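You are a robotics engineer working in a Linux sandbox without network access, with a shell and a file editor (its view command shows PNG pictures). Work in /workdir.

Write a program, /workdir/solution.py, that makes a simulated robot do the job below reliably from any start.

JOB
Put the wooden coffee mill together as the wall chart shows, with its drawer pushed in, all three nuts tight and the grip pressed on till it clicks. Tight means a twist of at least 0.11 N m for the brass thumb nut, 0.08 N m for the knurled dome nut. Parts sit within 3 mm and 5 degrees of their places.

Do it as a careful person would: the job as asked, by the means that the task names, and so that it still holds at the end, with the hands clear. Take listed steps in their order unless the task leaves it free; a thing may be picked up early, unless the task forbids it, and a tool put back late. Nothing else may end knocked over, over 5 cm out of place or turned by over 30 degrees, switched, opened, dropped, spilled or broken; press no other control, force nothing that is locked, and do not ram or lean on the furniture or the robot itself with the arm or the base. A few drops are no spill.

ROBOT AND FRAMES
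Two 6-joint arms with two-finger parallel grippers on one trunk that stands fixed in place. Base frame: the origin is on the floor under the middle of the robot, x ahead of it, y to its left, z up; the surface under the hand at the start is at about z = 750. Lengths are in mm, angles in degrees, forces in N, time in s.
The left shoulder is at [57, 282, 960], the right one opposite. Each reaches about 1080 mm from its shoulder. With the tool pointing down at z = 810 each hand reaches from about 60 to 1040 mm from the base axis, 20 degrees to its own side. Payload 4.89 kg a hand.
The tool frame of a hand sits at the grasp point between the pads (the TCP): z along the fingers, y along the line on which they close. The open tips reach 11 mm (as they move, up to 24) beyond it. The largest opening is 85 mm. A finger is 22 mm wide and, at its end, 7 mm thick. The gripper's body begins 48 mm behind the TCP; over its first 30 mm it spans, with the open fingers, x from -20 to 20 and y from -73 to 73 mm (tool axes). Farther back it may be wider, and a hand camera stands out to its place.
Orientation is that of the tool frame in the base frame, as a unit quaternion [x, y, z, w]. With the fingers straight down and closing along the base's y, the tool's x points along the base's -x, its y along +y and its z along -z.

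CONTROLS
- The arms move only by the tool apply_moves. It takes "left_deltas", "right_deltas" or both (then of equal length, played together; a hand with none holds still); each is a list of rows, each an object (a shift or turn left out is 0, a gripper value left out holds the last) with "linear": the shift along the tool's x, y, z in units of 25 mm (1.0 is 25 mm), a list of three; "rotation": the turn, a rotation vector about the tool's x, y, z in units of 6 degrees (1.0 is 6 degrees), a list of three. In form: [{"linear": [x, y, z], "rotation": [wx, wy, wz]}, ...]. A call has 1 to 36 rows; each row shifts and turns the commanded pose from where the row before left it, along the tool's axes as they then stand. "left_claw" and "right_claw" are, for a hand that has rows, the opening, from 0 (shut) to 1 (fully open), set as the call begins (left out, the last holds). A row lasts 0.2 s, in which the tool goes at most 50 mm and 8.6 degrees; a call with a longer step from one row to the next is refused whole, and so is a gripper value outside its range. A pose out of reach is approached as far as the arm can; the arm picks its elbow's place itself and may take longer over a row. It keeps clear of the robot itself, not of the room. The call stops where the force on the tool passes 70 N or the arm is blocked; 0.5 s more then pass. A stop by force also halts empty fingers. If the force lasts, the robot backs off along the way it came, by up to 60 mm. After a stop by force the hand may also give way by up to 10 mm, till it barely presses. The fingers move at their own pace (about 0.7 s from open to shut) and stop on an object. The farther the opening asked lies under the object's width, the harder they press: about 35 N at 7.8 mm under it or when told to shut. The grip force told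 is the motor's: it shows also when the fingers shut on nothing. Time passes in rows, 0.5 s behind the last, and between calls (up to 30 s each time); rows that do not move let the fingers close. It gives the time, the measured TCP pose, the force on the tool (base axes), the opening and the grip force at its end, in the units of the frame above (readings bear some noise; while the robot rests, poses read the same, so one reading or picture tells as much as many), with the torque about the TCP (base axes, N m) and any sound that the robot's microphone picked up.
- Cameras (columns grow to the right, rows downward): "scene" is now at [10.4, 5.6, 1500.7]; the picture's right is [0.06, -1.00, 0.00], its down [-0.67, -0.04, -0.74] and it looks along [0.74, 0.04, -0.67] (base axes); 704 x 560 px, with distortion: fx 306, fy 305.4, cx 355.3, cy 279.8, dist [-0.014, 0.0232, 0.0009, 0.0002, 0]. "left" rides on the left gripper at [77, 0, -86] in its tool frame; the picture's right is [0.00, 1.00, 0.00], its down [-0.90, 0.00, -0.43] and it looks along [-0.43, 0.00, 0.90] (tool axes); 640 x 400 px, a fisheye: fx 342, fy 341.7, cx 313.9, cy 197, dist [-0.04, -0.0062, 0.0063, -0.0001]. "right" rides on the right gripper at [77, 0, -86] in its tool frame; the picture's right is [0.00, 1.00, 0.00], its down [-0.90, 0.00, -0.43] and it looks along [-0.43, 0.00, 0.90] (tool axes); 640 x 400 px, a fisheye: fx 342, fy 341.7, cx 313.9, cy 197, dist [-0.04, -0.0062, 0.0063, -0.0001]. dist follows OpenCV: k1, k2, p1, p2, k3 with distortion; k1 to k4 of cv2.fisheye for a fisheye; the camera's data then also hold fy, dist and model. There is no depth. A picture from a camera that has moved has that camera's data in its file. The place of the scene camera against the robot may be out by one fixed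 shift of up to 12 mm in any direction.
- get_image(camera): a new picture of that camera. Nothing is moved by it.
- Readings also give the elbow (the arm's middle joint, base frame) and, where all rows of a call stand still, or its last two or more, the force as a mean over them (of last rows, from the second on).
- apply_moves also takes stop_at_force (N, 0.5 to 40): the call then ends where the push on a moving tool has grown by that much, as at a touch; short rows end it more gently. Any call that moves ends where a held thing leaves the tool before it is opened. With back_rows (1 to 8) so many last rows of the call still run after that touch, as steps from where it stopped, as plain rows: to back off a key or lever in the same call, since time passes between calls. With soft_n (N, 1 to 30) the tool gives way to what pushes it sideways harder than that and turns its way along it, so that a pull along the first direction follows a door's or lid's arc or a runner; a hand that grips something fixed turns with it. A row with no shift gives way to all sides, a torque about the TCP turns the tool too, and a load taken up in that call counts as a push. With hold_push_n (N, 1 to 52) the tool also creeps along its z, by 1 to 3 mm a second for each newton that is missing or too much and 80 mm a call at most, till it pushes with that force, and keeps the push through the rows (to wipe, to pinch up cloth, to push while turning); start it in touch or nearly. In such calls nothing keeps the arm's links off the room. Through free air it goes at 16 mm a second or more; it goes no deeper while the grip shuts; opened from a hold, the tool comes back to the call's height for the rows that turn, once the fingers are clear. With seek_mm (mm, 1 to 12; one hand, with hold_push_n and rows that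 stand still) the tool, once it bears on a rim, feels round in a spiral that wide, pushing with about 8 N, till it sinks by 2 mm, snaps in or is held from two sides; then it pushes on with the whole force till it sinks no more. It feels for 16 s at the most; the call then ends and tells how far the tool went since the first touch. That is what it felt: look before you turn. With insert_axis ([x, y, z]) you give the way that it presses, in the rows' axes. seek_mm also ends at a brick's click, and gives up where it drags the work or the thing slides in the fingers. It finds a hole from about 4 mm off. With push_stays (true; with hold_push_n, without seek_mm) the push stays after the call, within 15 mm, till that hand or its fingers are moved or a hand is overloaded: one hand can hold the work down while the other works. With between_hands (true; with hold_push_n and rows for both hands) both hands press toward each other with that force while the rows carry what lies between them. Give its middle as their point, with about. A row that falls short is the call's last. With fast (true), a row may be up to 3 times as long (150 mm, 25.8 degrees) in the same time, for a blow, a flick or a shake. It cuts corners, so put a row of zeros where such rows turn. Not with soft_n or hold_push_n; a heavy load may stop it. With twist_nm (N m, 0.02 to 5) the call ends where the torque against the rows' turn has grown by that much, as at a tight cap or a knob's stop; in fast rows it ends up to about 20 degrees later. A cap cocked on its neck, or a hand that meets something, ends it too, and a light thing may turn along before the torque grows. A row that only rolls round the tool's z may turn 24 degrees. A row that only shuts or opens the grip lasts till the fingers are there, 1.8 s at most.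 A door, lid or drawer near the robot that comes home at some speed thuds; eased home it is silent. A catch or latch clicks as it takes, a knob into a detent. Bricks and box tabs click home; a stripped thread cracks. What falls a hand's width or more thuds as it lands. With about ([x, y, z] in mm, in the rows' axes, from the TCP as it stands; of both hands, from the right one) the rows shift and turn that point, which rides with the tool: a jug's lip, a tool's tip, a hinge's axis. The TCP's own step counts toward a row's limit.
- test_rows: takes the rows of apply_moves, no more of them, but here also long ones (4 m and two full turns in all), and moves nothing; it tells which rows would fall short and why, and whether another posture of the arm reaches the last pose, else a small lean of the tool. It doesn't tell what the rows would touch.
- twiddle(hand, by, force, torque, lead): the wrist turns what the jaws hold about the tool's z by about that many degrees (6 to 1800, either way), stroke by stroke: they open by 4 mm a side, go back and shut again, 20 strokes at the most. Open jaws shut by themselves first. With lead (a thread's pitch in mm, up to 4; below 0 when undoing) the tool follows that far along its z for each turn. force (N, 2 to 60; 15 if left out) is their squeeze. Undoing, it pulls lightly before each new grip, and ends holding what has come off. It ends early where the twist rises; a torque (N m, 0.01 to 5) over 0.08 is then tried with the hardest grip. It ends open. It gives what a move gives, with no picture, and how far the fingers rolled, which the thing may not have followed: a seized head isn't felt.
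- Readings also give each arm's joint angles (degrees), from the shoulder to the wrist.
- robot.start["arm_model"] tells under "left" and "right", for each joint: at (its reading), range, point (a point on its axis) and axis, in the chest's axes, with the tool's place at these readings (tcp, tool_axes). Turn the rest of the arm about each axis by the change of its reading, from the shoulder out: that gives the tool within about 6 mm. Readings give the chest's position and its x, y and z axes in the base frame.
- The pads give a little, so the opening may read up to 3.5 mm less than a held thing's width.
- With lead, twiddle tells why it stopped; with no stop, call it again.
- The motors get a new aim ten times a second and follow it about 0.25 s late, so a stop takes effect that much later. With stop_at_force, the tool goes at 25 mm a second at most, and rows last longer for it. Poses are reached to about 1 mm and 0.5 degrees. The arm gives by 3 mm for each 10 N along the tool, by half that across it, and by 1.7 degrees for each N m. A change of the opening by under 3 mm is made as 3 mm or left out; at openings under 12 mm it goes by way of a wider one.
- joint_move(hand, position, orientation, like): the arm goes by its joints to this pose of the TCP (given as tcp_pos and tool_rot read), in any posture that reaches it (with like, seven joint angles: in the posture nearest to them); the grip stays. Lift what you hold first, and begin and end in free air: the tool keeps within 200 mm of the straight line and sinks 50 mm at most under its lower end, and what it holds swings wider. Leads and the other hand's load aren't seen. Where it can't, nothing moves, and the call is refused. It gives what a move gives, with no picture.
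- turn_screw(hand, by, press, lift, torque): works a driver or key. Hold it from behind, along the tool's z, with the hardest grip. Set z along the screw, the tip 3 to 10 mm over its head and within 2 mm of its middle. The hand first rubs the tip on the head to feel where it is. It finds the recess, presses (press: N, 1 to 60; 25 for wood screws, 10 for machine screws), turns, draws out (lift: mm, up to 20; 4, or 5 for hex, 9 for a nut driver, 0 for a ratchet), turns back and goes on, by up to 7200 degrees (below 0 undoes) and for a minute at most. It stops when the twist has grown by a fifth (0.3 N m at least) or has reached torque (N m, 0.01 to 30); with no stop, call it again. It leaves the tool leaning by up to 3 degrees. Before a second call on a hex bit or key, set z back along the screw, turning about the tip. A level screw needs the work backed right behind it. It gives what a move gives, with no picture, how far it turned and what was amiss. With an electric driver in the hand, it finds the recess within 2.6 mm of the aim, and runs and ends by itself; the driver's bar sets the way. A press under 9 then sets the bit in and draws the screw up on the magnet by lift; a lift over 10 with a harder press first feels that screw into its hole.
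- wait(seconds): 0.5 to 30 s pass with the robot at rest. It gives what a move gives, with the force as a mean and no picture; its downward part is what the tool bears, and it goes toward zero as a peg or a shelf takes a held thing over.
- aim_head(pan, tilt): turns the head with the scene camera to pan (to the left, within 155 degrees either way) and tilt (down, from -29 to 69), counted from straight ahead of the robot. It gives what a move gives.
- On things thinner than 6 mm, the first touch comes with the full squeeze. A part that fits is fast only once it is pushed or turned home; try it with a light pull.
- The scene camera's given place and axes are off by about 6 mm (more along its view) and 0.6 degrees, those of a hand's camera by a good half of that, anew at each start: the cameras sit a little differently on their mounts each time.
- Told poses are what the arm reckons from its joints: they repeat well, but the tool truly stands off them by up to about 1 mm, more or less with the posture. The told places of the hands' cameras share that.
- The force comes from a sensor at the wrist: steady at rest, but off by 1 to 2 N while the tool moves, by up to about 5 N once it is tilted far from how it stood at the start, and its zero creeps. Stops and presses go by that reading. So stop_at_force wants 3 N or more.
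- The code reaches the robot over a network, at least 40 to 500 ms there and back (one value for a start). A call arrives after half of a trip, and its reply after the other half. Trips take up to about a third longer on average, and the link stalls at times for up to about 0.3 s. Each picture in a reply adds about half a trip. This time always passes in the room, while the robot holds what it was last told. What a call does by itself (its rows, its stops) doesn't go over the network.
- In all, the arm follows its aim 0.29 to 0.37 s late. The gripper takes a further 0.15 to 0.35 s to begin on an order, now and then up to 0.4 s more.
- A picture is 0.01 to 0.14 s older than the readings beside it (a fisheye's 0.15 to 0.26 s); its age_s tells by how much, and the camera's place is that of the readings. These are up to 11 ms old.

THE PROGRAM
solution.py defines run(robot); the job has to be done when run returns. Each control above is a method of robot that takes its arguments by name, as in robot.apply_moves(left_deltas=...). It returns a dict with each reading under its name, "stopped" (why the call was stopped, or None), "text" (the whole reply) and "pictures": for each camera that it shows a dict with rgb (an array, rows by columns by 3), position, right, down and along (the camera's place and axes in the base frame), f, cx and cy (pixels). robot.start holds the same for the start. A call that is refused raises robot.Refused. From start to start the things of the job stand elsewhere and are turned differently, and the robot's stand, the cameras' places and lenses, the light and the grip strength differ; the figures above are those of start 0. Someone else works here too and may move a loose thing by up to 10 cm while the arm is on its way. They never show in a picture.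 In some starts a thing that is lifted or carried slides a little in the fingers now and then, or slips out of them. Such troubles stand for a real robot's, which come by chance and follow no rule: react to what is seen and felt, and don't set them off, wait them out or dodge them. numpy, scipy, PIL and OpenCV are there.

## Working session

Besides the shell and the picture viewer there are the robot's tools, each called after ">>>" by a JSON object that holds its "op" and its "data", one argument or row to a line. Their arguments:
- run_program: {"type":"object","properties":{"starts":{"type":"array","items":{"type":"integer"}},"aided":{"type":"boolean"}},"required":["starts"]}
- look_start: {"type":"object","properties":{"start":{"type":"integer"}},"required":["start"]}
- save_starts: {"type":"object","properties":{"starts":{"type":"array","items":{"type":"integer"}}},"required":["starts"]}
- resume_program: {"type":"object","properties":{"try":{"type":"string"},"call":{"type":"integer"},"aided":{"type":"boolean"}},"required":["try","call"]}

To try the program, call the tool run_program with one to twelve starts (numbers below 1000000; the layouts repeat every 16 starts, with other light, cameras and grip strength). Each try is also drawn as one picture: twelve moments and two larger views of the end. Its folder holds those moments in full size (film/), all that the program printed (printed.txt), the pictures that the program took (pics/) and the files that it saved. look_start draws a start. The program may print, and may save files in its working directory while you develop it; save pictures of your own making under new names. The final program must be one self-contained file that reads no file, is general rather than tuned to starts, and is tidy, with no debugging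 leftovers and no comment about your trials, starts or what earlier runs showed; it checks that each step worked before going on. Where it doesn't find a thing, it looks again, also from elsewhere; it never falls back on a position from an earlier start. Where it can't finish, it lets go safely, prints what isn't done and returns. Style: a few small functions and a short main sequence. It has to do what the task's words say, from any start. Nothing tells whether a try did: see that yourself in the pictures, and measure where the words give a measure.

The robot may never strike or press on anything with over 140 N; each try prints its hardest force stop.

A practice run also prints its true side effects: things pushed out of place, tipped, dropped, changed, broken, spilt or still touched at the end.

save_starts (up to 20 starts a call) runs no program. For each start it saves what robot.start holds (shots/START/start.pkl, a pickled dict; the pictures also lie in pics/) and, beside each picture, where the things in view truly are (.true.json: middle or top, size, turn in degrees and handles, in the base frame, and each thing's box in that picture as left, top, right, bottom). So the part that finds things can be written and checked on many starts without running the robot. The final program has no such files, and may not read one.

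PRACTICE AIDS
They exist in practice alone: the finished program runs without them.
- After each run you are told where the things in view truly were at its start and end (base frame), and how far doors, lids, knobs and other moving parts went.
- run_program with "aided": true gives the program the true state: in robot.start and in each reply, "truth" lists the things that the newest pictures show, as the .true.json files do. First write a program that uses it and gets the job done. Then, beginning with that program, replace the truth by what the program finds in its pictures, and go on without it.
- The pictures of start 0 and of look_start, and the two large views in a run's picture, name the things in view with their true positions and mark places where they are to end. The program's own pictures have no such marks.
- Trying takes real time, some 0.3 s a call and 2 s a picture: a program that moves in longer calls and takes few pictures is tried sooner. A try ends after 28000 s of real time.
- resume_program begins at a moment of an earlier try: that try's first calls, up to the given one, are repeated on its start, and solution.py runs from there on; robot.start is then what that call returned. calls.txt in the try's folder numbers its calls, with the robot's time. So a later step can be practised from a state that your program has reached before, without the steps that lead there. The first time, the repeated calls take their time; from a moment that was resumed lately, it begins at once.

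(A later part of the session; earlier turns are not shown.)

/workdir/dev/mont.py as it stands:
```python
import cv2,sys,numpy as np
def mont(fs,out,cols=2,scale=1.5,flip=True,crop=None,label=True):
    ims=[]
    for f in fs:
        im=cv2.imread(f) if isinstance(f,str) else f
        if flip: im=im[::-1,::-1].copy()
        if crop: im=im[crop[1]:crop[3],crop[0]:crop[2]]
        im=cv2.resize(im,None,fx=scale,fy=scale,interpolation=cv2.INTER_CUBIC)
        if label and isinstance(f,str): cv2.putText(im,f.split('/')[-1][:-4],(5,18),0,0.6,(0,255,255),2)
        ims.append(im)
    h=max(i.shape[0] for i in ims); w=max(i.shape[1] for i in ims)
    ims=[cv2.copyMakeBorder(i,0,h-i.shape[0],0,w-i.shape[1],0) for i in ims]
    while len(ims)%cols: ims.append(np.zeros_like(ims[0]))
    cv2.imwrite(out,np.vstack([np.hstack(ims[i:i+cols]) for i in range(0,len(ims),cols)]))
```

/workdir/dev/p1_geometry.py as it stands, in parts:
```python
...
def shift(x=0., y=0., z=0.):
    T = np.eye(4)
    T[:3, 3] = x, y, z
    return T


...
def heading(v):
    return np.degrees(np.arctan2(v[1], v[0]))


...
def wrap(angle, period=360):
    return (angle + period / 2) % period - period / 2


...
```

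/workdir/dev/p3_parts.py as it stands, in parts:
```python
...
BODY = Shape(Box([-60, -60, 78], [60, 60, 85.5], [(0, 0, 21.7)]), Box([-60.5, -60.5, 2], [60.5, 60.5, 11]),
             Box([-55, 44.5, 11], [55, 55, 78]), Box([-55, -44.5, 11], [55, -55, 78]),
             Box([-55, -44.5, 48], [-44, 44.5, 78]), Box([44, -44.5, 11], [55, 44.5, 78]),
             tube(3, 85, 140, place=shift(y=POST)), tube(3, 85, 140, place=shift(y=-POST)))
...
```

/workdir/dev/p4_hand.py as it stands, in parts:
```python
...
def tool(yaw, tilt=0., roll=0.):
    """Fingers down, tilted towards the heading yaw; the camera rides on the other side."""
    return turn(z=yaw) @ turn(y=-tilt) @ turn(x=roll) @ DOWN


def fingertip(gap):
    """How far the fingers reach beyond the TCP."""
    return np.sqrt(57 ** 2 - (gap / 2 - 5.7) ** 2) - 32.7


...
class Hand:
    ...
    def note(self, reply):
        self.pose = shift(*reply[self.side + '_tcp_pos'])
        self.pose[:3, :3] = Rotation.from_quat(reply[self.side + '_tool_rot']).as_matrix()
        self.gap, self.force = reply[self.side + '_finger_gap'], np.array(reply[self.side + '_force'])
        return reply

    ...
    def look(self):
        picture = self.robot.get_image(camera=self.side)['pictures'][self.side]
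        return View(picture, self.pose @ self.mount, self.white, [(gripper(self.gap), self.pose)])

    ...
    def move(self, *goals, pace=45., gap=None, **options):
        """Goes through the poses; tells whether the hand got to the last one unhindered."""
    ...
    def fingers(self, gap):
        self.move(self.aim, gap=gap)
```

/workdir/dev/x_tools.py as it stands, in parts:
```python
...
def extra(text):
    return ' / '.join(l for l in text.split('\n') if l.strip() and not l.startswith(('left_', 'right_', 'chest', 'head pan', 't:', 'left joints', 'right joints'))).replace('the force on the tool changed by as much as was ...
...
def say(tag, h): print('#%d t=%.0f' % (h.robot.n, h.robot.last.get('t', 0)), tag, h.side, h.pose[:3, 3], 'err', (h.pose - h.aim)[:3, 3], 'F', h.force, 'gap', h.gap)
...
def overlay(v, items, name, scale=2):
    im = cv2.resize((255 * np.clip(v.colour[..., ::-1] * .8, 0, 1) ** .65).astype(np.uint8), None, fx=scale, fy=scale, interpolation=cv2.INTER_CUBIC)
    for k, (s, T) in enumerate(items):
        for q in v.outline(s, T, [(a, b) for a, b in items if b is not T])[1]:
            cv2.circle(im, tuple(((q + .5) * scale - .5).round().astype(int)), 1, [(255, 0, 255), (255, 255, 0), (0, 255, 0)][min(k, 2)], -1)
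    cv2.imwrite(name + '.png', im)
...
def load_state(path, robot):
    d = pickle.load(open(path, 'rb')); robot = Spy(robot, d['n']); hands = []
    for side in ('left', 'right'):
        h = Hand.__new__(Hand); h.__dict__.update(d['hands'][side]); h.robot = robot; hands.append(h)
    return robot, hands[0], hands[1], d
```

View /workdir/pics/a.png

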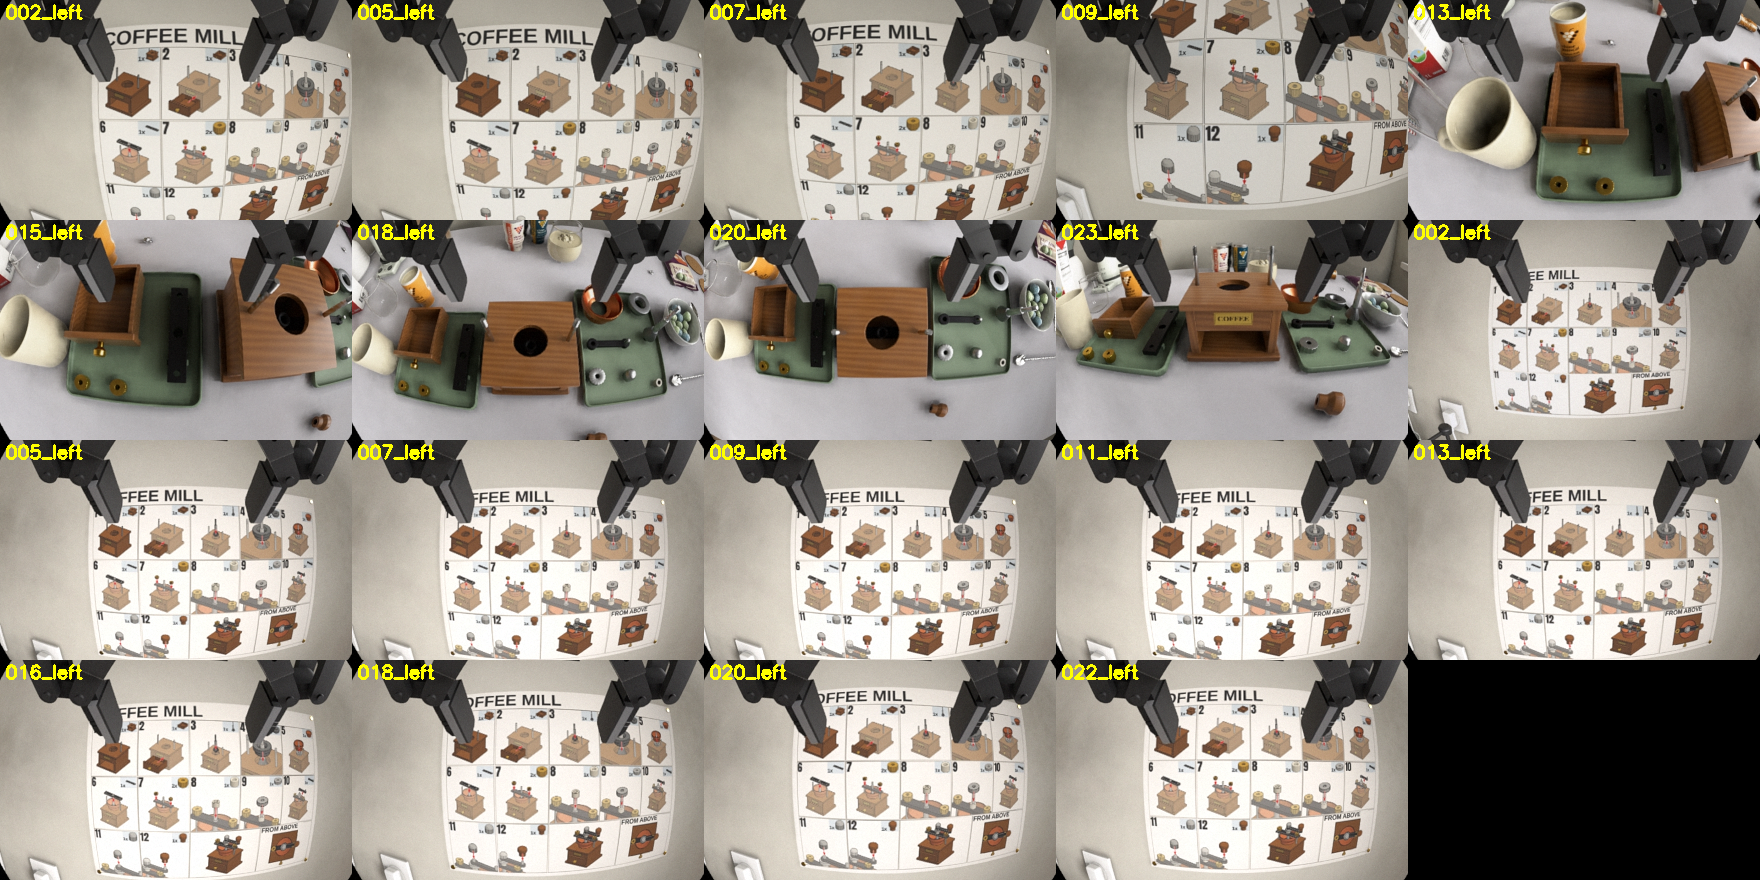

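```bash
cd /workdir/dev; python3 -c "
from mont import mont
mont(['../runs/004_start11/pics/009_left.png'],'../pics/a.png',1,4,crop=(190,70,640,390))
"
```

```text
(no output)
```

View /workdir/pics/a.png

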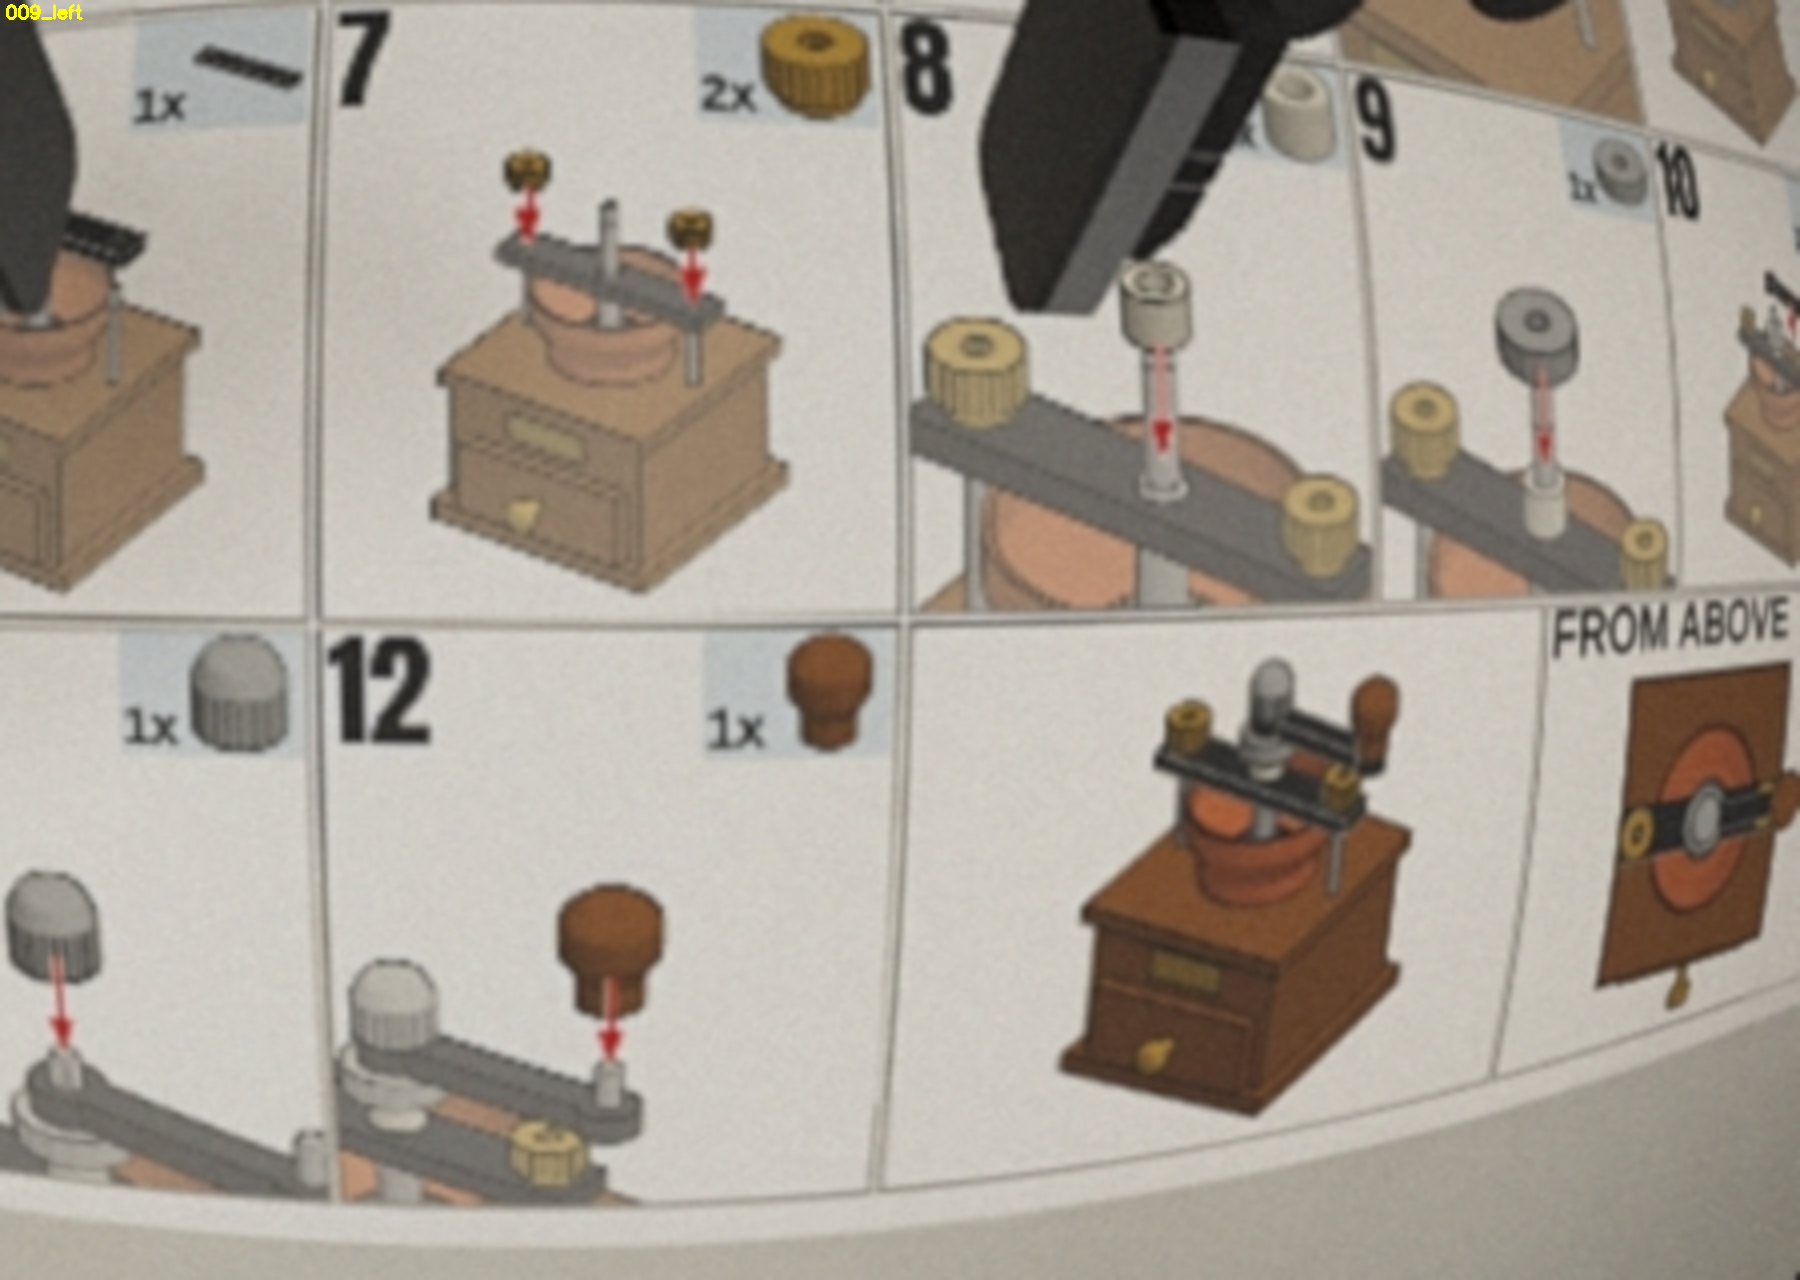

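```bash
cd /workdir/dev; cat >> x_exp.py <<'EOF'

def resume(robot, path, n):
    robot, L, R, d = load_state(path, robot); robot.n = n
    for h in (L, R):
        h.note(robot.start); h.aim = h.pose
    return robot, L, R, d

def yaws(robot, h):
    h.look(); t = {a['name']: a for a in robot.last['truth']}
    g = lambda n: '%s %s z%s t%s' % (n.split()[-1], t[n]['yaw'], t[n]['foot_top_z'], t[n]['tilt']) if n in t else '-'
    rel = wrap(t['knurled dome nut']['yaw'] - t['mill spindle']['yaw']) if 'mill spindle' in t and 'knurled dome nut' in t else None
    print('      REL', rel, '|', ' | '.join(g(n) for n in ('knurled dome nut', 'mill spindle', 'white spacer', 'setting wheel', 'mill crank', 'coffee mill body')))

def roll(h, by, per=8., still=0, **k):
    n = int(abs(by) / per + .99)
    r = h.note(h.robot.robot.apply_moves(**{h.side + '_deltas': [{'rotation': [0, 0, 0]}] * still + [{'rotation': [0, 0, by / n / 6]}] * n}, **k)); h.aim = h.pose; h.robot.n += 1; h.robot.last = r
    print('   roll', by, k, 'yaw %.0f' % heading(-h.pose[:3, 0]), 'z %.1f' % h.pose[2, 3], 'F', h.force, 'T', r[h.side + '_ft_torque'], 'gap', h.gap, '|', extra(r['text'])[:150])
    return r
EOF
cat > e11.py <<'EOF'

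def run(robot):
    robot, L, R, d = resume(robot, '/workdir/runs/011_start11/s13.pkl', 206)
    centre = R.pose[:3, 3].copy(); centre[2] = 943.5
    def regrip():
        R.fingers(31); R.move(shift(*centre) @ tool(90), pace=30); R.fingers(0); print('   gripped', R.force, R.reply['right_ft_torque'])
    yaws(robot, R)
    for tw in (.02, .04):
        regrip(); roll(R, 90, 6, twist_nm=tw); yaws(robot, R)
    for f in (15, 30, 45):
        regrip(); R.move(R.aim, R.aim, R.aim, R.aim, hold_push_n=f, push_stays=True); print('   pushed', R.force, R.reply['right_ft_torque'], R.pose[2, 3])
        roll(R, 120, 6, hold_push_n=f, twist_nm=.2); yaws(robot, R)
EOF
cat p1_geometry.py p2_vision.py p3_parts.py p4_hand.py x_tools.py x_exp.py e11.py > ../solution.py; sed -n 205,208p ../runs/013_start11/calls.txt
```

```text
205 900.9 s get_image
206 963.5 s twiddle
207 963.9 s get_image
208 967.9 s apply_moves
```

>>> {"op": "resume_program", "data": {
  "try": "013_start11",
  "call": 206,
  "aided": true
}}

```text
start 11: the program ran to its end; ended at 1024 s after 29 calls; force stops 0; side effects: cm wheel is still touched; cm dome is still touched; picture: runs/014_start11/film.png
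truly, at the start (base frame, mm): coffee mill body middle [690.0, 20.0, 820.0], turned -90.0 degrees; grounds drawer middle [716.0, 227.0, 773.0], turned -92.0 degrees; black bridge middle [689.0, 134.0, 765.0], turned -2.0 degrees; mill spindle middle [727.0, -215.0, 813.0], turned -90.0 degrees; grinding ring middle [799.0, -211.0, 764.0], turned -90.0 degrees; copper hopper middle [787.0, -113.0, 773.0], turned -90.0 degrees; white spacer middle [630.0, -221.0, 760.0], turned -60.0 degrees; setting wheel middle [655.0, -91.0, 758.0], turned 100.0 degrees; mill crank middle [714.0, -123.0, 765.0], turned -90.0 degrees; brass thumb nut middle [623.0, 258.0, 761.0], turned -92.0 degrees; brass thumb nut middle [621.0, 206.0, 761.0], turned -92.0 degrees; knurled dome nut middle [652.0, -155.0, 764.0], turned -135.0 degrees; wooden crank grip middle [547.0, -85.0, 763.0], turned -107.0 degrees; mug middle [670.0, 345.0, 797.0], turned 110.0 degrees; left mill tray middle [691.0, 194.0, 756.0], turned -92.0 degrees; opened yoghurt bottle middle [815.0, 250.0, 799.0], turned 80.0 degrees
truly, at the end (base frame, mm): coffee mill body middle [591.0, 38.0, 820.0], turned -87.0 degrees; grounds drawer middle [569.0, 35.0, 781.0], turned -86.0 degrees; black bridge middle [591.0, 38.0, 878.0], turned -87.0 degrees; mill spindle middle [591.0, 38.0, 863.0], turned -117.0 degrees; grinding ring middle [591.0, 38.0, 834.0], turned 1.0 degrees; copper hopper middle [591.0, 38.0, 855.0], turned 1.0 degrees; white spacer middle [591.0, 39.0, 890.0], turned -171.0 degrees; setting wheel middle [591.0, 39.0, 900.0], turned 59.0 degrees; mill crank middle [594.0, 5.0, 915.0], turned -86.0 degrees; brass thumb nut middle [588.0, 87.0, 889.0], turned -27.0 degrees; brass thumb nut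 middle [594.0, -11.0, 890.0], turned 45.0 degrees; knurled dome nut middle [592.0, 39.0, 924.0], turned 177.0 degrees; wooden crank grip middle [547.0, -85.0, 763.0], turned -107.0 degrees; left mill tray middle [695.0, 191.0, 756.0], turned -94.0 degrees; right mill tray middle [719.0, -155.0, 759.0], turned -89.0 degrees; opened yoghurt bottle middle [815.0, 250.0, 799.0], turned 80.0 degrees
6, -0.05, 0.0]
   roll 90 {'twist_nm': 0.02} yaw 83 z 942.4 F [-0.6  0.3  0.6] T [-0.05, -0.06, 0.01] gap 21.6 | stopped in row 3 (right hand): the torque grew by the amount asked; the commanded pose is now the measured one
      REL -59.0 | nut 31.0 z[914.0, 935.0] t0 | spindle 90.0 z[804.0, 923.0] t0 | spacer -5.0 z[884.0, 897.0] t3 | wheel -139.0 z[895.0, 906.0] t3 | crank -84.0 z[901.0, 929.0] t3 | body -87.0 z[750.0, 891.0] t0
   gripped [-0.8  0.2  1.1] [-0.01, -0.09, 0.0]
   roll 90 {'twist_nm': 0.04} yaw 0 z 943.4 F [-0.4  0.9  1.1] T [-0.18, -0.11, 0.02] gap 21.6 | 
      REL -59.0 | nut -59.0 z[914.0, 934.0] t0 | spindle 0.0 z[804.0, 923.0] t0 | spacer -76.0 z[884.0, 896.0] t3 | wheel 152.0 z[895.0, 906.0] t3 | crank -89.0 z[901.0, 929.0] t3 | body -87.0 z[750.0, 891.0] t0
   gripped [-1.4  1.   0.6] [-0.11, -0.07, 0.01]
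   #221 apply_moves {'hold_push_n': 15, 'push_stays': True} | 
   pushed [-3.2  0.2 14.3] [-0.15, 0.01, 0.02] 943.3
   roll 120 {'hold_push_n': 15, 'twist_nm': 0.2} yaw -30 z 942.2 F [-2.1  0.4 14.7] T [-0.1, 0.07, 0.1] gap 21.6 | 
      REL -64.0 | nut 180.0 z[914.0, 934.0] t1 | spindle -116.0 z[804.0, 923.0] t1 | spacer -167.0 z[883.0, 896.0] t3 | wheel 62.0 z[895.0, 906.0] t3 | crank -90.0 z[901.0, 929.0] t3 | body -87.0 z[750.0, 891.0] t0
   gripped [-1.   0.8  1.2] [-0.05, -0.06, 0.0]
   #227 apply_moves {'hold_push_n': 30, 'push_stays': True} | 
   pushed [-4.1  0.4 20.9] [-0.02, -0.05, -0.02] 931.5
   roll 120 {'hold_push_n': 30, 'twist_nm': 0.2} yaw 69 z 928.6 F [-3.2 -0.6  2.7] T [0.0, -0.05, 0.01] gap 21.2 | stopped in row 5 (right hand): the torque grew by the amount asked; the commanded pose is now the measured one
      REL -65.0 | nut 180.0 z[914.0, 935.0] t1 | spindle -115.0 z[804.0, 923.0] t1 | spacer -167.0 z[884.0, 896.0] t0 | wheel 63.0 z[896.0, 905.0] t0 | crank -89.0 z[902.0, 928.0] t2 | body -87.0 z[750.0, 891.0] t0
   gripped [0.1 0.  0.4] [-0.01, 0.02, -0.01]
   #233 apply_moves {'hold_push_n': 45, 'push_stays': True} | 
   pushed [-3.1  0.4 18.2] [-0.1, 0.11, 0.0] 929.4
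   roll 120 {'hold_push_n': 45, 'twist_nm': 0.2} yaw 85 z 928.2 F [-4.3 -1.1  5.7] T [-0.1, -0.01, -0.04] gap 21.6 | stopped in row 3 (right hand): the torque grew by the amount asked; the commanded pose is now the measured one
      REL -66.0 | nut 177.0 z[914.0, 935.0] t1 | spindle -117.0 z[804.0, 923.0] t1 | spacer -171.0 z[883.0, 896.0] t1 | wheel 59.0 z[895.0, 905.0] t1 | crank -86.0 z[901.0, 928.0] t3 | body -87.0 z[750.0, 891.0] t0
```

```bash
cd /workdir/dev; cut -c1-250 ../runs/014_start11/printed.txt | head -12
```

```text
      REL -58.0 | nut 38.0 z[914.0, 935.0] t0 | spindle 96.0 z[804.0, 923.0] t0 | spacer -1.0 z[884.0, 896.0] t2 | wheel -135.0 z[895.0, 906.0] t3 | crank -89.0 z[901.0, 929.0] t3 | body -87.0 z[750.0, 891.0] t0
   gripped [-1.1  0.8  0.3] [-0.06, -0.05, 0.0]
   roll 90 {'twist_nm': 0.02} yaw 83 z 942.4 F [-0.6  0.3  0.6] T [-0.05, -0.06, 0.01] gap 21.6 | stopped in row 3 (right hand): the torque grew by the amount asked; the commanded pose is now the measured one
      REL -59.0 | nut 31.0 z[914.0, 935.0] t0 | spindle 90.0 z[804.0, 923.0] t0 | spacer -5.0 z[884.0, 897.0] t3 | wheel -139.0 z[895.0, 906.0] t3 | crank -84.0 z[901.0, 929.0] t3 | body -87.0 z[750.0, 891.0] t0
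   gripped [-0.8  0.2  1.1] [-0.01, -0.09, 0.0]
   roll 90 {'twist_nm': 0.04} yaw 0 z 943.4 F [-0.4  0.9  1.1] T [-0.18, -0.11, 0.02] gap 21.6 | 
      REL -59.0 | nut -59.0 z[914.0, 934.0] t0 | spindle 0.0 z[804.0, 923.0] t0 | spacer -76.0 z[884.0, 896.0] t3 | wheel 152.0 z[895.0, 906.0] t3 | crank -89.0 z[901.0, 929.0] t3 | body -87.0 z[750.0, 891.0] t0
   gripped [-1.4  1.   0.6] [-0.11, -0.07, 0.01]
   #221 apply_moves {'hold_push_n': 15, 'push_stays': True} | 
   pushed [-3.2  0.2 14.3] [-0.15, 0.01, 0.02] 943.3
   roll 120 {'hold_push_n': 15, 'twist_nm': 0.2} yaw -30 z 942.2 F [-2.1  0.4 14.7] T [-0.1, 0.07, 0.1] gap 21.6 | 
      REL -64.0 | nut 180.0 z[914.0, 934.0] t1 | spindle -116.0 z[804.0, 923.0] t1 | spacer -167.0 z[883.0, 896.0] t3 | wheel 62.0 z[895.0, 906.0] t3 | crank -90.0 z[901.0, 929.0] t3 | body -87.0 z[750.0, 891.0] t0
```

```bash
cd /workdir/dev; cat > e12.py <<'EOF'

def run(robot):
    robot, L, R, d = resume(robot, '/workdir/runs/011_start11/s13.pkl', 206)
    L.move(shift(-50) @ L.aim, shift(500, 280, 980) @ tool(0))
    c = R.pose[:3, 3].copy()
    at = lambda z, yaw=90: shift(c[0], c[1], z + 24.2) @ tool(yaw)
    R.move(at(940, heading(-R.aim[:3, 0])), at(940))
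    for gap in (0, 12, 15, 18):
        R.move(at(939), gap=gap); R.move(at(939)); R.move(at(915), pace=1.5, stop_at_force=4); print('gap', gap, R.gap, 'tip z %.1f' % (R.pose[2, 3] - 24.2), R.force)
        R.move(at(939))
    yaws(robot, R)
    for gap, f in ((15, 20), (15, 30), (15, 40)):
        R.move(at(938), gap=gap); R.move(at(938)); R.move(at(915), pace=2, stop_at_force=4)
        R.move(R.aim, R.aim, R.aim, R.aim, hold_push_n=f, push_stays=True); print('   pushed', R.force, R.reply['right_ft_torque'], R.pose[2, 3], R.gap, R.reply['right_gripper_force'])
        roll(R, 40, 4, hold_push_n=f, push_stays=True); roll(R, 40, 4, hold_push_n=f); yaws(robot, R)
        R.move(shift(z=15) @ R.aim)
EOF
cat p1_geometry.py p2_vision.py p3_parts.py p4_hand.py x_tools.py x_exp.py e12.py > ../solution.py
```

```text
(no output)
```

>>> {"op": "resume_program", "data": {
  "try": "013_start11",
  "call": 206,
  "aided": true
}}

```text
start 11: the program ran to its end; ended at 1054 s after 43 calls; force stops 0; side effects: cm dome is still touched; picture: runs/015_start11/film.png
truly, at the start (base frame, mm): coffee mill body middle [690.0, 20.0, 820.0], turned -90.0 degrees; grounds drawer middle [716.0, 227.0, 773.0], turned -92.0 degrees; black bridge middle [689.0, 134.0, 765.0], turned -2.0 degrees; mill spindle middle [727.0, -215.0, 813.0], turned -90.0 degrees; grinding ring middle [799.0, -211.0, 764.0], turned -90.0 degrees; copper hopper middle [787.0, -113.0, 773.0], turned -90.0 degrees; white spacer middle [630.0, -221.0, 760.0], turned -60.0 degrees; setting wheel middle [655.0, -91.0, 758.0], turned 100.0 degrees; mill crank middle [714.0, -123.0, 765.0], turned -90.0 degrees; brass thumb nut middle [623.0, 258.0, 761.0], turned -92.0 degrees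; brass thumb nut middle [621.0, 206.0, 761.0], turned -92.0 degrees; knurled dome nut middle [652.0, -155.0, 764.0], turned -135.0 degrees; wooden crank grip middle [547.0, -85.0, 763.0], turned -107.0 degrees; mug middle [670.0, 345.0, 797.0], turned 110.0 degrees; left mill tray middle [691.0, 194.0, 756.0], turned -92.0 degrees; opened yoghurt bottle middle [815.0, 250.0, 799.0], turned 80.0 degrees
truly, at the end (base frame, mm): coffee mill body middle [591.0, 38.0, 820.0], turned -87.0 degrees; grounds drawer middle [569.0, 35.0, 781.0], turned -86.0 degrees; black bridge middle [591.0, 38.0, 878.0], turned -86.0 degrees; mill spindle middle [590.0, 38.0, 864.0], turned -48.0 degrees; grinding ring middle [591.0, 38.0, 834.0], turned 1.0 degrees; copper hopper middle [591.0, 38.0, 855.0], turned 1.0 degrees; white spacer middle [590.0, 39.0, 890.0], turned -146.0 degrees; setting wheel middle [590.0, 39.0, 900.0], turned 79.0 degrees; mill crank middle [571.0, 67.0, 914.0], turned 124.0 degrees; brass thumb nut middle [588.0, 87.0, 889.0], turned -27.0 degrees; brass thumb nut middle [594.0, -11.0, 890.0], turned 45.0 degrees; knurled dome nut middle [590.0, 39.0, 924.0], turned -124.0 degrees; wooden crank grip middle [547.0, -85.0, 763.0], turned -107.0 degrees; mug middle [670.0, 345.0, 797.0], turned 110.0 degrees; left mill tray middle [695.0, 191.0, 756.0], turned -94.0 degrees; right mill tray middle [719.0, -155.0, 759.0], turned -89.0 degrees
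0.4 1.3]
      REL -58.0 | nut 38.0 z[914.0, 935.0] t0 | spindle 96.0 z[804.0, 923.0] t0 | spacer -1.0 z[884.0, 896.0] t3 | wheel -135.0 z[895.0, 906.0] t3 | crank -89.0 z[901.0, 929.0] t3 | body -87.0 z[750.0, 891.0] t0
   #228 apply_moves {'stop_at_force': 4} | stopped in row 6 (right hand): touch
   #229 apply_moves {'hold_push_n': 20, 'push_stays': True} | 
   pushed [-2.1 -0.5 17. ] [-0.09, 0.03, 0.03] 953.2 17.7 19.7
   roll 40 {'hold_push_n': 20, 'push_stays': True} yaw 50 z 953.4 F [-2.9  0.5 19.4] T [-0.1, -0.12, 0.08] gap 17.2 | 
   roll 40 {'hold_push_n': 20} yaw 10 z 953.4 F [-2.1 -0.7 20.7] T [-0.18, -0.05, 0.05] gap 17.2 | 
      REL -62.0 | nut -34.0 z[914.0, 934.0] t1 | spindle 28.0 z[804.0, 923.0] t1 | spacer -70.0 z[884.0, 896.0] t2 | wheel 156.0 z[895.0, 906.0] t2 | crank -158.0 z[902.0, 928.0] t2 | body -87.0 z[750.0, 891.0] t0
   #233 apply_moves {} | stopped in row 1 (right hand): the held thing left the tool; the commanded pose is now the measured one
   #236 apply_moves {'stop_at_force': 4} | stopped in row 7 (right hand): touch
   #237 apply_moves {'hold_push_n': 30, 'push_stays': True} | 
   pushed [-2.8  0.2 26.3] [-0.13, 0.08, 0.01] 952.2 18.4 18.6
   roll 40 {'hold_push_n': 30, 'push_stays': True} yaw 50 z 951.7 F [-0.9  0.2 28.5] T [0.01, -0.01, 0.08] gap 19.1 | 
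   roll 40 {'hold_push_n': 30} yaw 10 z 951.5 F [-1.4 -0.4 31. ] T [-0.13, -0.03, 0.1] gap 19.1 | 
      REL -70.0 | nut -101.0 z[914.0, 934.0] t1 | spindle -31.0 z[804.0, 923.0] t1 | spacer -129.0 z[884.0, 896.0] t2 | wheel 96.0 z[895.0, 906.0] t2 | crank 142.0 z[901.0, 928.0] t2 | body -87.0 z[750.0, 891.0] t0
   #241 apply_moves {} | stopped in row 1 (right hand): the held thing left the tool; the commanded pose is now the measured one
   #244 apply_moves {'stop_at_force': 4} | stopped in row 5 (right hand): touch
   #245 apply_moves {'hold_push_n': 40, 'push_stays': True} | 
   pushed [-9.1 -2.6 36. ] [-0.09, 0.32, -0.02] 955.8 19.1 11.9
   roll 40 {'hold_push_n': 40, 'push_stays': True} yaw 80 z 958.3 F [ 0.3 -0.1  3.6] T [-0.11, -0.11, 0.01] gap 15.6 | stopped in row 5 (right hand): the held thing left the tool; the commanded pose is now the measured one
   roll 40 {'hold_push_n': 40} yaw 41 z 944.3 F [ 0.9 -4.4 25. ] T [-0.16, 0.0, 0.03] gap 24.4 | 
      REL -75.0 | nut -123.0 z[914.0, 935.0] t1 | spindle -48.0 z[803.0, 923.0] t1 | spacer -145.0 z[883.0, 896.0] t3 | wheel 80.0 z[895.0, 906.0] t4 | crank 125.0 z[900.0, 929.0] t4 | body -87.0 z[750.0, 891.0] t0
```

```bash
cd /workdir/dev; cut -c1-250 ../runs/015_start11/printed.txt | head -12
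```

```text
   #211 apply_moves {'stop_at_force': 4} | stopped in row 7 (right hand): touch
gap 0 0.0 tip z 934.1 [-0.1  0.1  1.3]
   #215 apply_moves {'stop_at_force': 4} | stopped in row 7 (right hand): touch
gap 12 12.0 tip z 934.3 [-0.8  0.2  2.1]
   #219 apply_moves {'stop_at_force': 4} | stopped in row 9 (right hand): touch
gap 15 16.1 tip z 930.9 [-0.7  0.4  1. ]
   #223 apply_moves {'stop_at_force': 4} | stopped in row 11 (right hand): touch
gap 18 18.9 tip z 928.4 [0.  0.4 1.3]
      REL -58.0 | nut 38.0 z[914.0, 935.0] t0 | spindle 96.0 z[804.0, 923.0] t0 | spacer -1.0 z[884.0, 896.0] t3 | wheel -135.0 z[895.0, 906.0] t3 | crank -89.0 z[901.0, 929.0] t3 | body -87.0 z[750.0, 891.0] t0
   #228 apply_moves {'stop_at_force': 4} | stopped in row 6 (right hand): touch
   #229 apply_moves {'hold_push_n': 20, 'push_stays': True} | 
   pushed [-2.1 -0.5 17. ] [-0.09, 0.03, 0.03] 953.2 17.7 19.7
```

```bash
cd /workdir/dev; cat > e13.py <<'EOF'

def run(robot):
    robot, L, R, d = resume(robot, '/workdir/runs/011_start11/s13.pkl', 206); mill = d['mill']
    pinch = mill @ shift(8, 22.3, 146) @ tool(0, 80) @ shift(z=-fingertip(74))
    L.move(shift(-50) @ L.aim, shift(-70) @ pinch, gap=0)
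    centre = R.pose[:3, 3].copy(); centre[2] = 943.5
    R.move(shift(*centre) @ tool(heading(-R.aim[:3, 0])))
    roll(R, -(140 - heading(-R.aim[:3, 0])), 24)
    roll(R, 280, 24, still=4, right_claw=.22); yaws(robot, R)
    roll(R, -230, 24, still=3, right_claw=.36)
    L.move(shift(-30) @ pinch, gap=85); L.move(pinch, pace=5, stop_at_force=5); say('pinch', L)
    L.fingers(0); say('pinched', L); print(L.reply['left_gripper_force'])
    v = L.look(); overlay(v, [(BODY, mill)], 'pinch')
    R.move(shift(*centre) @ tool(90))
    for tw in (.06, .12, .16):
        R.fingers(0); roll(R, 60, 3, twist_nm=tw); yaws(robot, R); say('', L); R.fingers(30)
    L.fingers(85); L.move(shift(-60) @ L.aim); yaws(robot, R)
EOF
cat p1_geometry.py p2_vision.py p3_parts.py p4_hand.py x_tools.py x_exp.py e13.py > ../solution.py
```

```text
(no output)
```

>>> {"op": "resume_program", "data": {
  "try": "013_start11",
  "call": 206,
  "aided": true
}}

```text
start 11: the program ran to its end; ended at 1017 s after 26 calls; force stops 0; side effects: none; picture: runs/016_start11/film.png
truly, at the start (base frame, mm): coffee mill body middle [690.0, 20.0, 820.0], turned -90.0 degrees; grounds drawer middle [716.0, 227.0, 773.0], turned -92.0 degrees; black bridge middle [689.0, 134.0, 765.0], turned -2.0 degrees; mill spindle middle [727.0, -215.0, 813.0], turned -90.0 degrees; grinding ring middle [799.0, -211.0, 764.0], turned -90.0 degrees; copper hopper middle [787.0, -113.0, 773.0], turned -90.0 degrees; white spacer middle [630.0, -221.0, 760.0], turned -60.0 degrees; setting wheel middle [655.0, -91.0, 758.0], turned 100.0 degrees; mill crank middle [714.0, -123.0, 765.0], turned -90.0 degrees; brass thumb nut middle [623.0, 258.0, 761.0], turned -92.0 degrees; brass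 thumb nut middle [621.0, 206.0, 761.0], turned -92.0 degrees; knurled dome nut middle [652.0, -155.0, 764.0], turned -135.0 degrees; wooden crank grip middle [547.0, -85.0, 763.0], turned -107.0 degrees; mug middle [670.0, 345.0, 797.0], turned 110.0 degrees; left mill tray middle [691.0, 194.0, 756.0], turned -92.0 degrees; opened yoghurt bottle middle [815.0, 250.0, 799.0], turned 80.0 degrees
truly, at the end (base frame, mm): coffee mill body middle [592.0, 38.0, 820.0], turned -87.0 degrees; grounds drawer middle [570.0, 36.0, 781.0], turned -87.0 degrees; black bridge middle [592.0, 39.0, 878.0], turned -88.0 degrees; mill spindle middle [592.0, 39.0, 864.0], turned -133.0 degrees; grinding ring middle [591.0, 38.0, 834.0], turned 0.0 degrees; copper hopper middle [592.0, 39.0, 855.0], turned 0.0 degrees; white spacer middle [592.0, 39.0, 890.0], turned -154.0 degrees; setting wheel middle [592.0, 39.0, 900.0], turned 71.0 degrees; mill crank middle [623.0, 25.0, 915.0], turned -25.0 degrees; brass thumb nut middle [590.0, 87.0, 889.0], turned -25.0 degrees; brass thumb nut middle [594.0, -11.0, 890.0], turned 44.0 degrees; knurled dome nut middle [592.0, 39.0, 924.0], turned 153.0 degrees; wooden crank grip middle [547.0, -85.0, 763.0], turned -107.0 degrees; left mill tray middle [695.0, 191.0, 756.0], turned -94.0 degrees; right mill tray middle [719.0, -155.0, 759.0], turned -89.0 degrees; mug middle [670.0, 345.0, 797.0], turned 110.0 degrees
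   roll -260.09962109046876 {} yaw 140 z 943.2 F [-0.7 -0.1  0.6] T [-0.01, -0.12, 0.0] gap 32.0 | 
   roll 280 {'right_claw': 0.22} yaw -140 z 943.2 F [-1.8  0.3  0.2] T [0.01, -0.04, 0.0] gap 21.6 | 
      REL -60.0 | nut 117.0 z[914.0, 934.0] t0 | spindle 177.0 z[804.0, 923.0] t0 | spacer 115.0 z[884.0, 896.0] t2 | wheel -19.0 z[895.0, 906.0] t3 | crank 178.0 z[901.0, 928.0] t3 | body -87.0 z[750.0, 891.0] t0
   roll -230 {'right_claw': 0.36} yaw 90 z 943.1 F [-0.4  0.5  0.6] T [-0.08, -0.1, 0.01] gap 30.8 | 
#214 t=984 pinch left [581.2  59.5 898.5] err [0. 0. 0.] F [ 2.7 -2.6  1.4] gap 85.1
#215 t=990 pinched left [580.7  61.6 898.8] err [0. 0. 0.] F [0.4 3.  0.9] gap 70.4
32.9
   roll 60 {'twist_nm': 0.06} yaw 79 z 943.5 F [-1.   0.6  1.2] T [-0.05, -0.03, -0.04] gap 21.6 | stopped in row 5 (right hand): the torque grew by the amount asked; the commanded pose is now the measured one
      REL -58.0 | nut -169.0 z[914.0, 935.0] t2 | spindle -111.0 z[803.0, 924.0] t2 | spacer -154.0 z[884.0, 896.0] t2 | wheel 72.0 z[895.0, 906.0] t2 | crank -24.0 z[903.0, 929.0] t2 | body -87.0 z[750.0, 891.0] t0
#220 t=0  left [580.7  61.6 898.8] err [0. 0. 0.] F [0.4 3.  0.9] gap 70.4
   roll 60 {'twist_nm': 0.12} yaw 65 z 943.5 F [0.  0.5 0.6] T [-0.06, 0.04, -0.09] gap 21.2 | stopped in row 7 (right hand): the torque grew by the amount asked; the commanded pose is now the measured one
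      REL -69.0 | nut 178.0 z[914.0, 935.0] t2 | spindle -113.0 z[803.0, 924.0] t2 | spacer -153.0 z[884.0, 896.0] t2 | wheel 72.0 z[895.0, 906.0] t2 | crank -24.0 z[903.0, 928.0] t2 | body -87.0 z[750.0, 891.0] t0
#224 t=0  left [580.7  61.6 898.8] err [0. 0. 0.] F [0.4 3.  0.9] gap 70.4
   roll 60 {'twist_nm': 0.16} yaw 39 z 943.6 F [-0.9  1.6  0.9] T [-0.12, -0.11, -0.03] gap 21.6 | stopped in row 11 (right hand): the torque grew by the amount asked; the commanded pose is now the measured one
      REL -75.0 | nut 152.0 z[914.0, 935.0] t2 | spindle -133.0 z[803.0, 924.0] t2 | spacer -154.0 z[884.0, 896.0] t2 | wheel 71.0 z[895.0, 906.0] t2 | crank -25.0 z[903.0, 928.0] t2 | body -87.0 z[750.0, 891.0] t0
#228 t=0  left [580.7  61.6 898.8] err [0. 0. 0.] F [0.4 3.  0.9] gap 70.4
      REL -74.0 | nut 153.0 z[914.0, 935.0] t1 | spindle -133.0 z[804.0, 923.0] t1 | spacer -154.0 z[884.0, 897.0] t3 | wheel 71.0 z[895.0, 906.0] t3 | crank -25.0 z[901.0, 928.0] t3 | body -87.0 z[750.0, 891.0] t0
```

```bash
cd /workdir/dev; cut -c1-250 ../runs/016_start11/printed.txt | head -9
```

```text
   roll -260.09962109046876 {} yaw 140 z 943.2 F [-0.7 -0.1  0.6] T [-0.01, -0.12, 0.0] gap 32.0 | 
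   roll 280 {'right_claw': 0.22} yaw -140 z 943.2 F [-1.8  0.3  0.2] T [0.01, -0.04, 0.0] gap 21.6 | 
      REL -60.0 | nut 117.0 z[914.0, 934.0] t0 | spindle 177.0 z[804.0, 923.0] t0 | spacer 115.0 z[884.0, 896.0] t2 | wheel -19.0 z[895.0, 906.0] t3 | crank 178.0 z[901.0, 928.0] t3 | body -87.0 z[750.0, 891.0] t0
   roll -230 {'right_claw': 0.36} yaw 90 z 943.1 F [-0.4  0.5  0.6] T [-0.08, -0.1, 0.01] gap 30.8 | 
#214 t=984 pinch left [581.2  59.5 898.5] err [0. 0. 0.] F [ 2.7 -2.6  1.4] gap 85.1
#215 t=990 pinched left [580.7  61.6 898.8] err [0. 0. 0.] F [0.4 3.  0.9] gap 70.4
32.9
   roll 60 {'twist_nm': 0.06} yaw 79 z 943.5 F [-1.   0.6  1.2] T [-0.05, -0.03, -0.04] gap 21.6 | stopped in row 5 (right hand): the torque grew by the amount asked; the commanded pose is now the measured one
      REL -58.0 | nut -169.0 z[914.0, 935.0] t2 | spindle -111.0 z[803.0, 924.0] t2 | spacer -154.0 z[884.0, 896.0] t2 | wheel 72.0 z[895.0, 906.0] t2 | crank -24.0 z[903.0, 929.0] t2 | body -87.0 z[750.0, 891.0] t0
```

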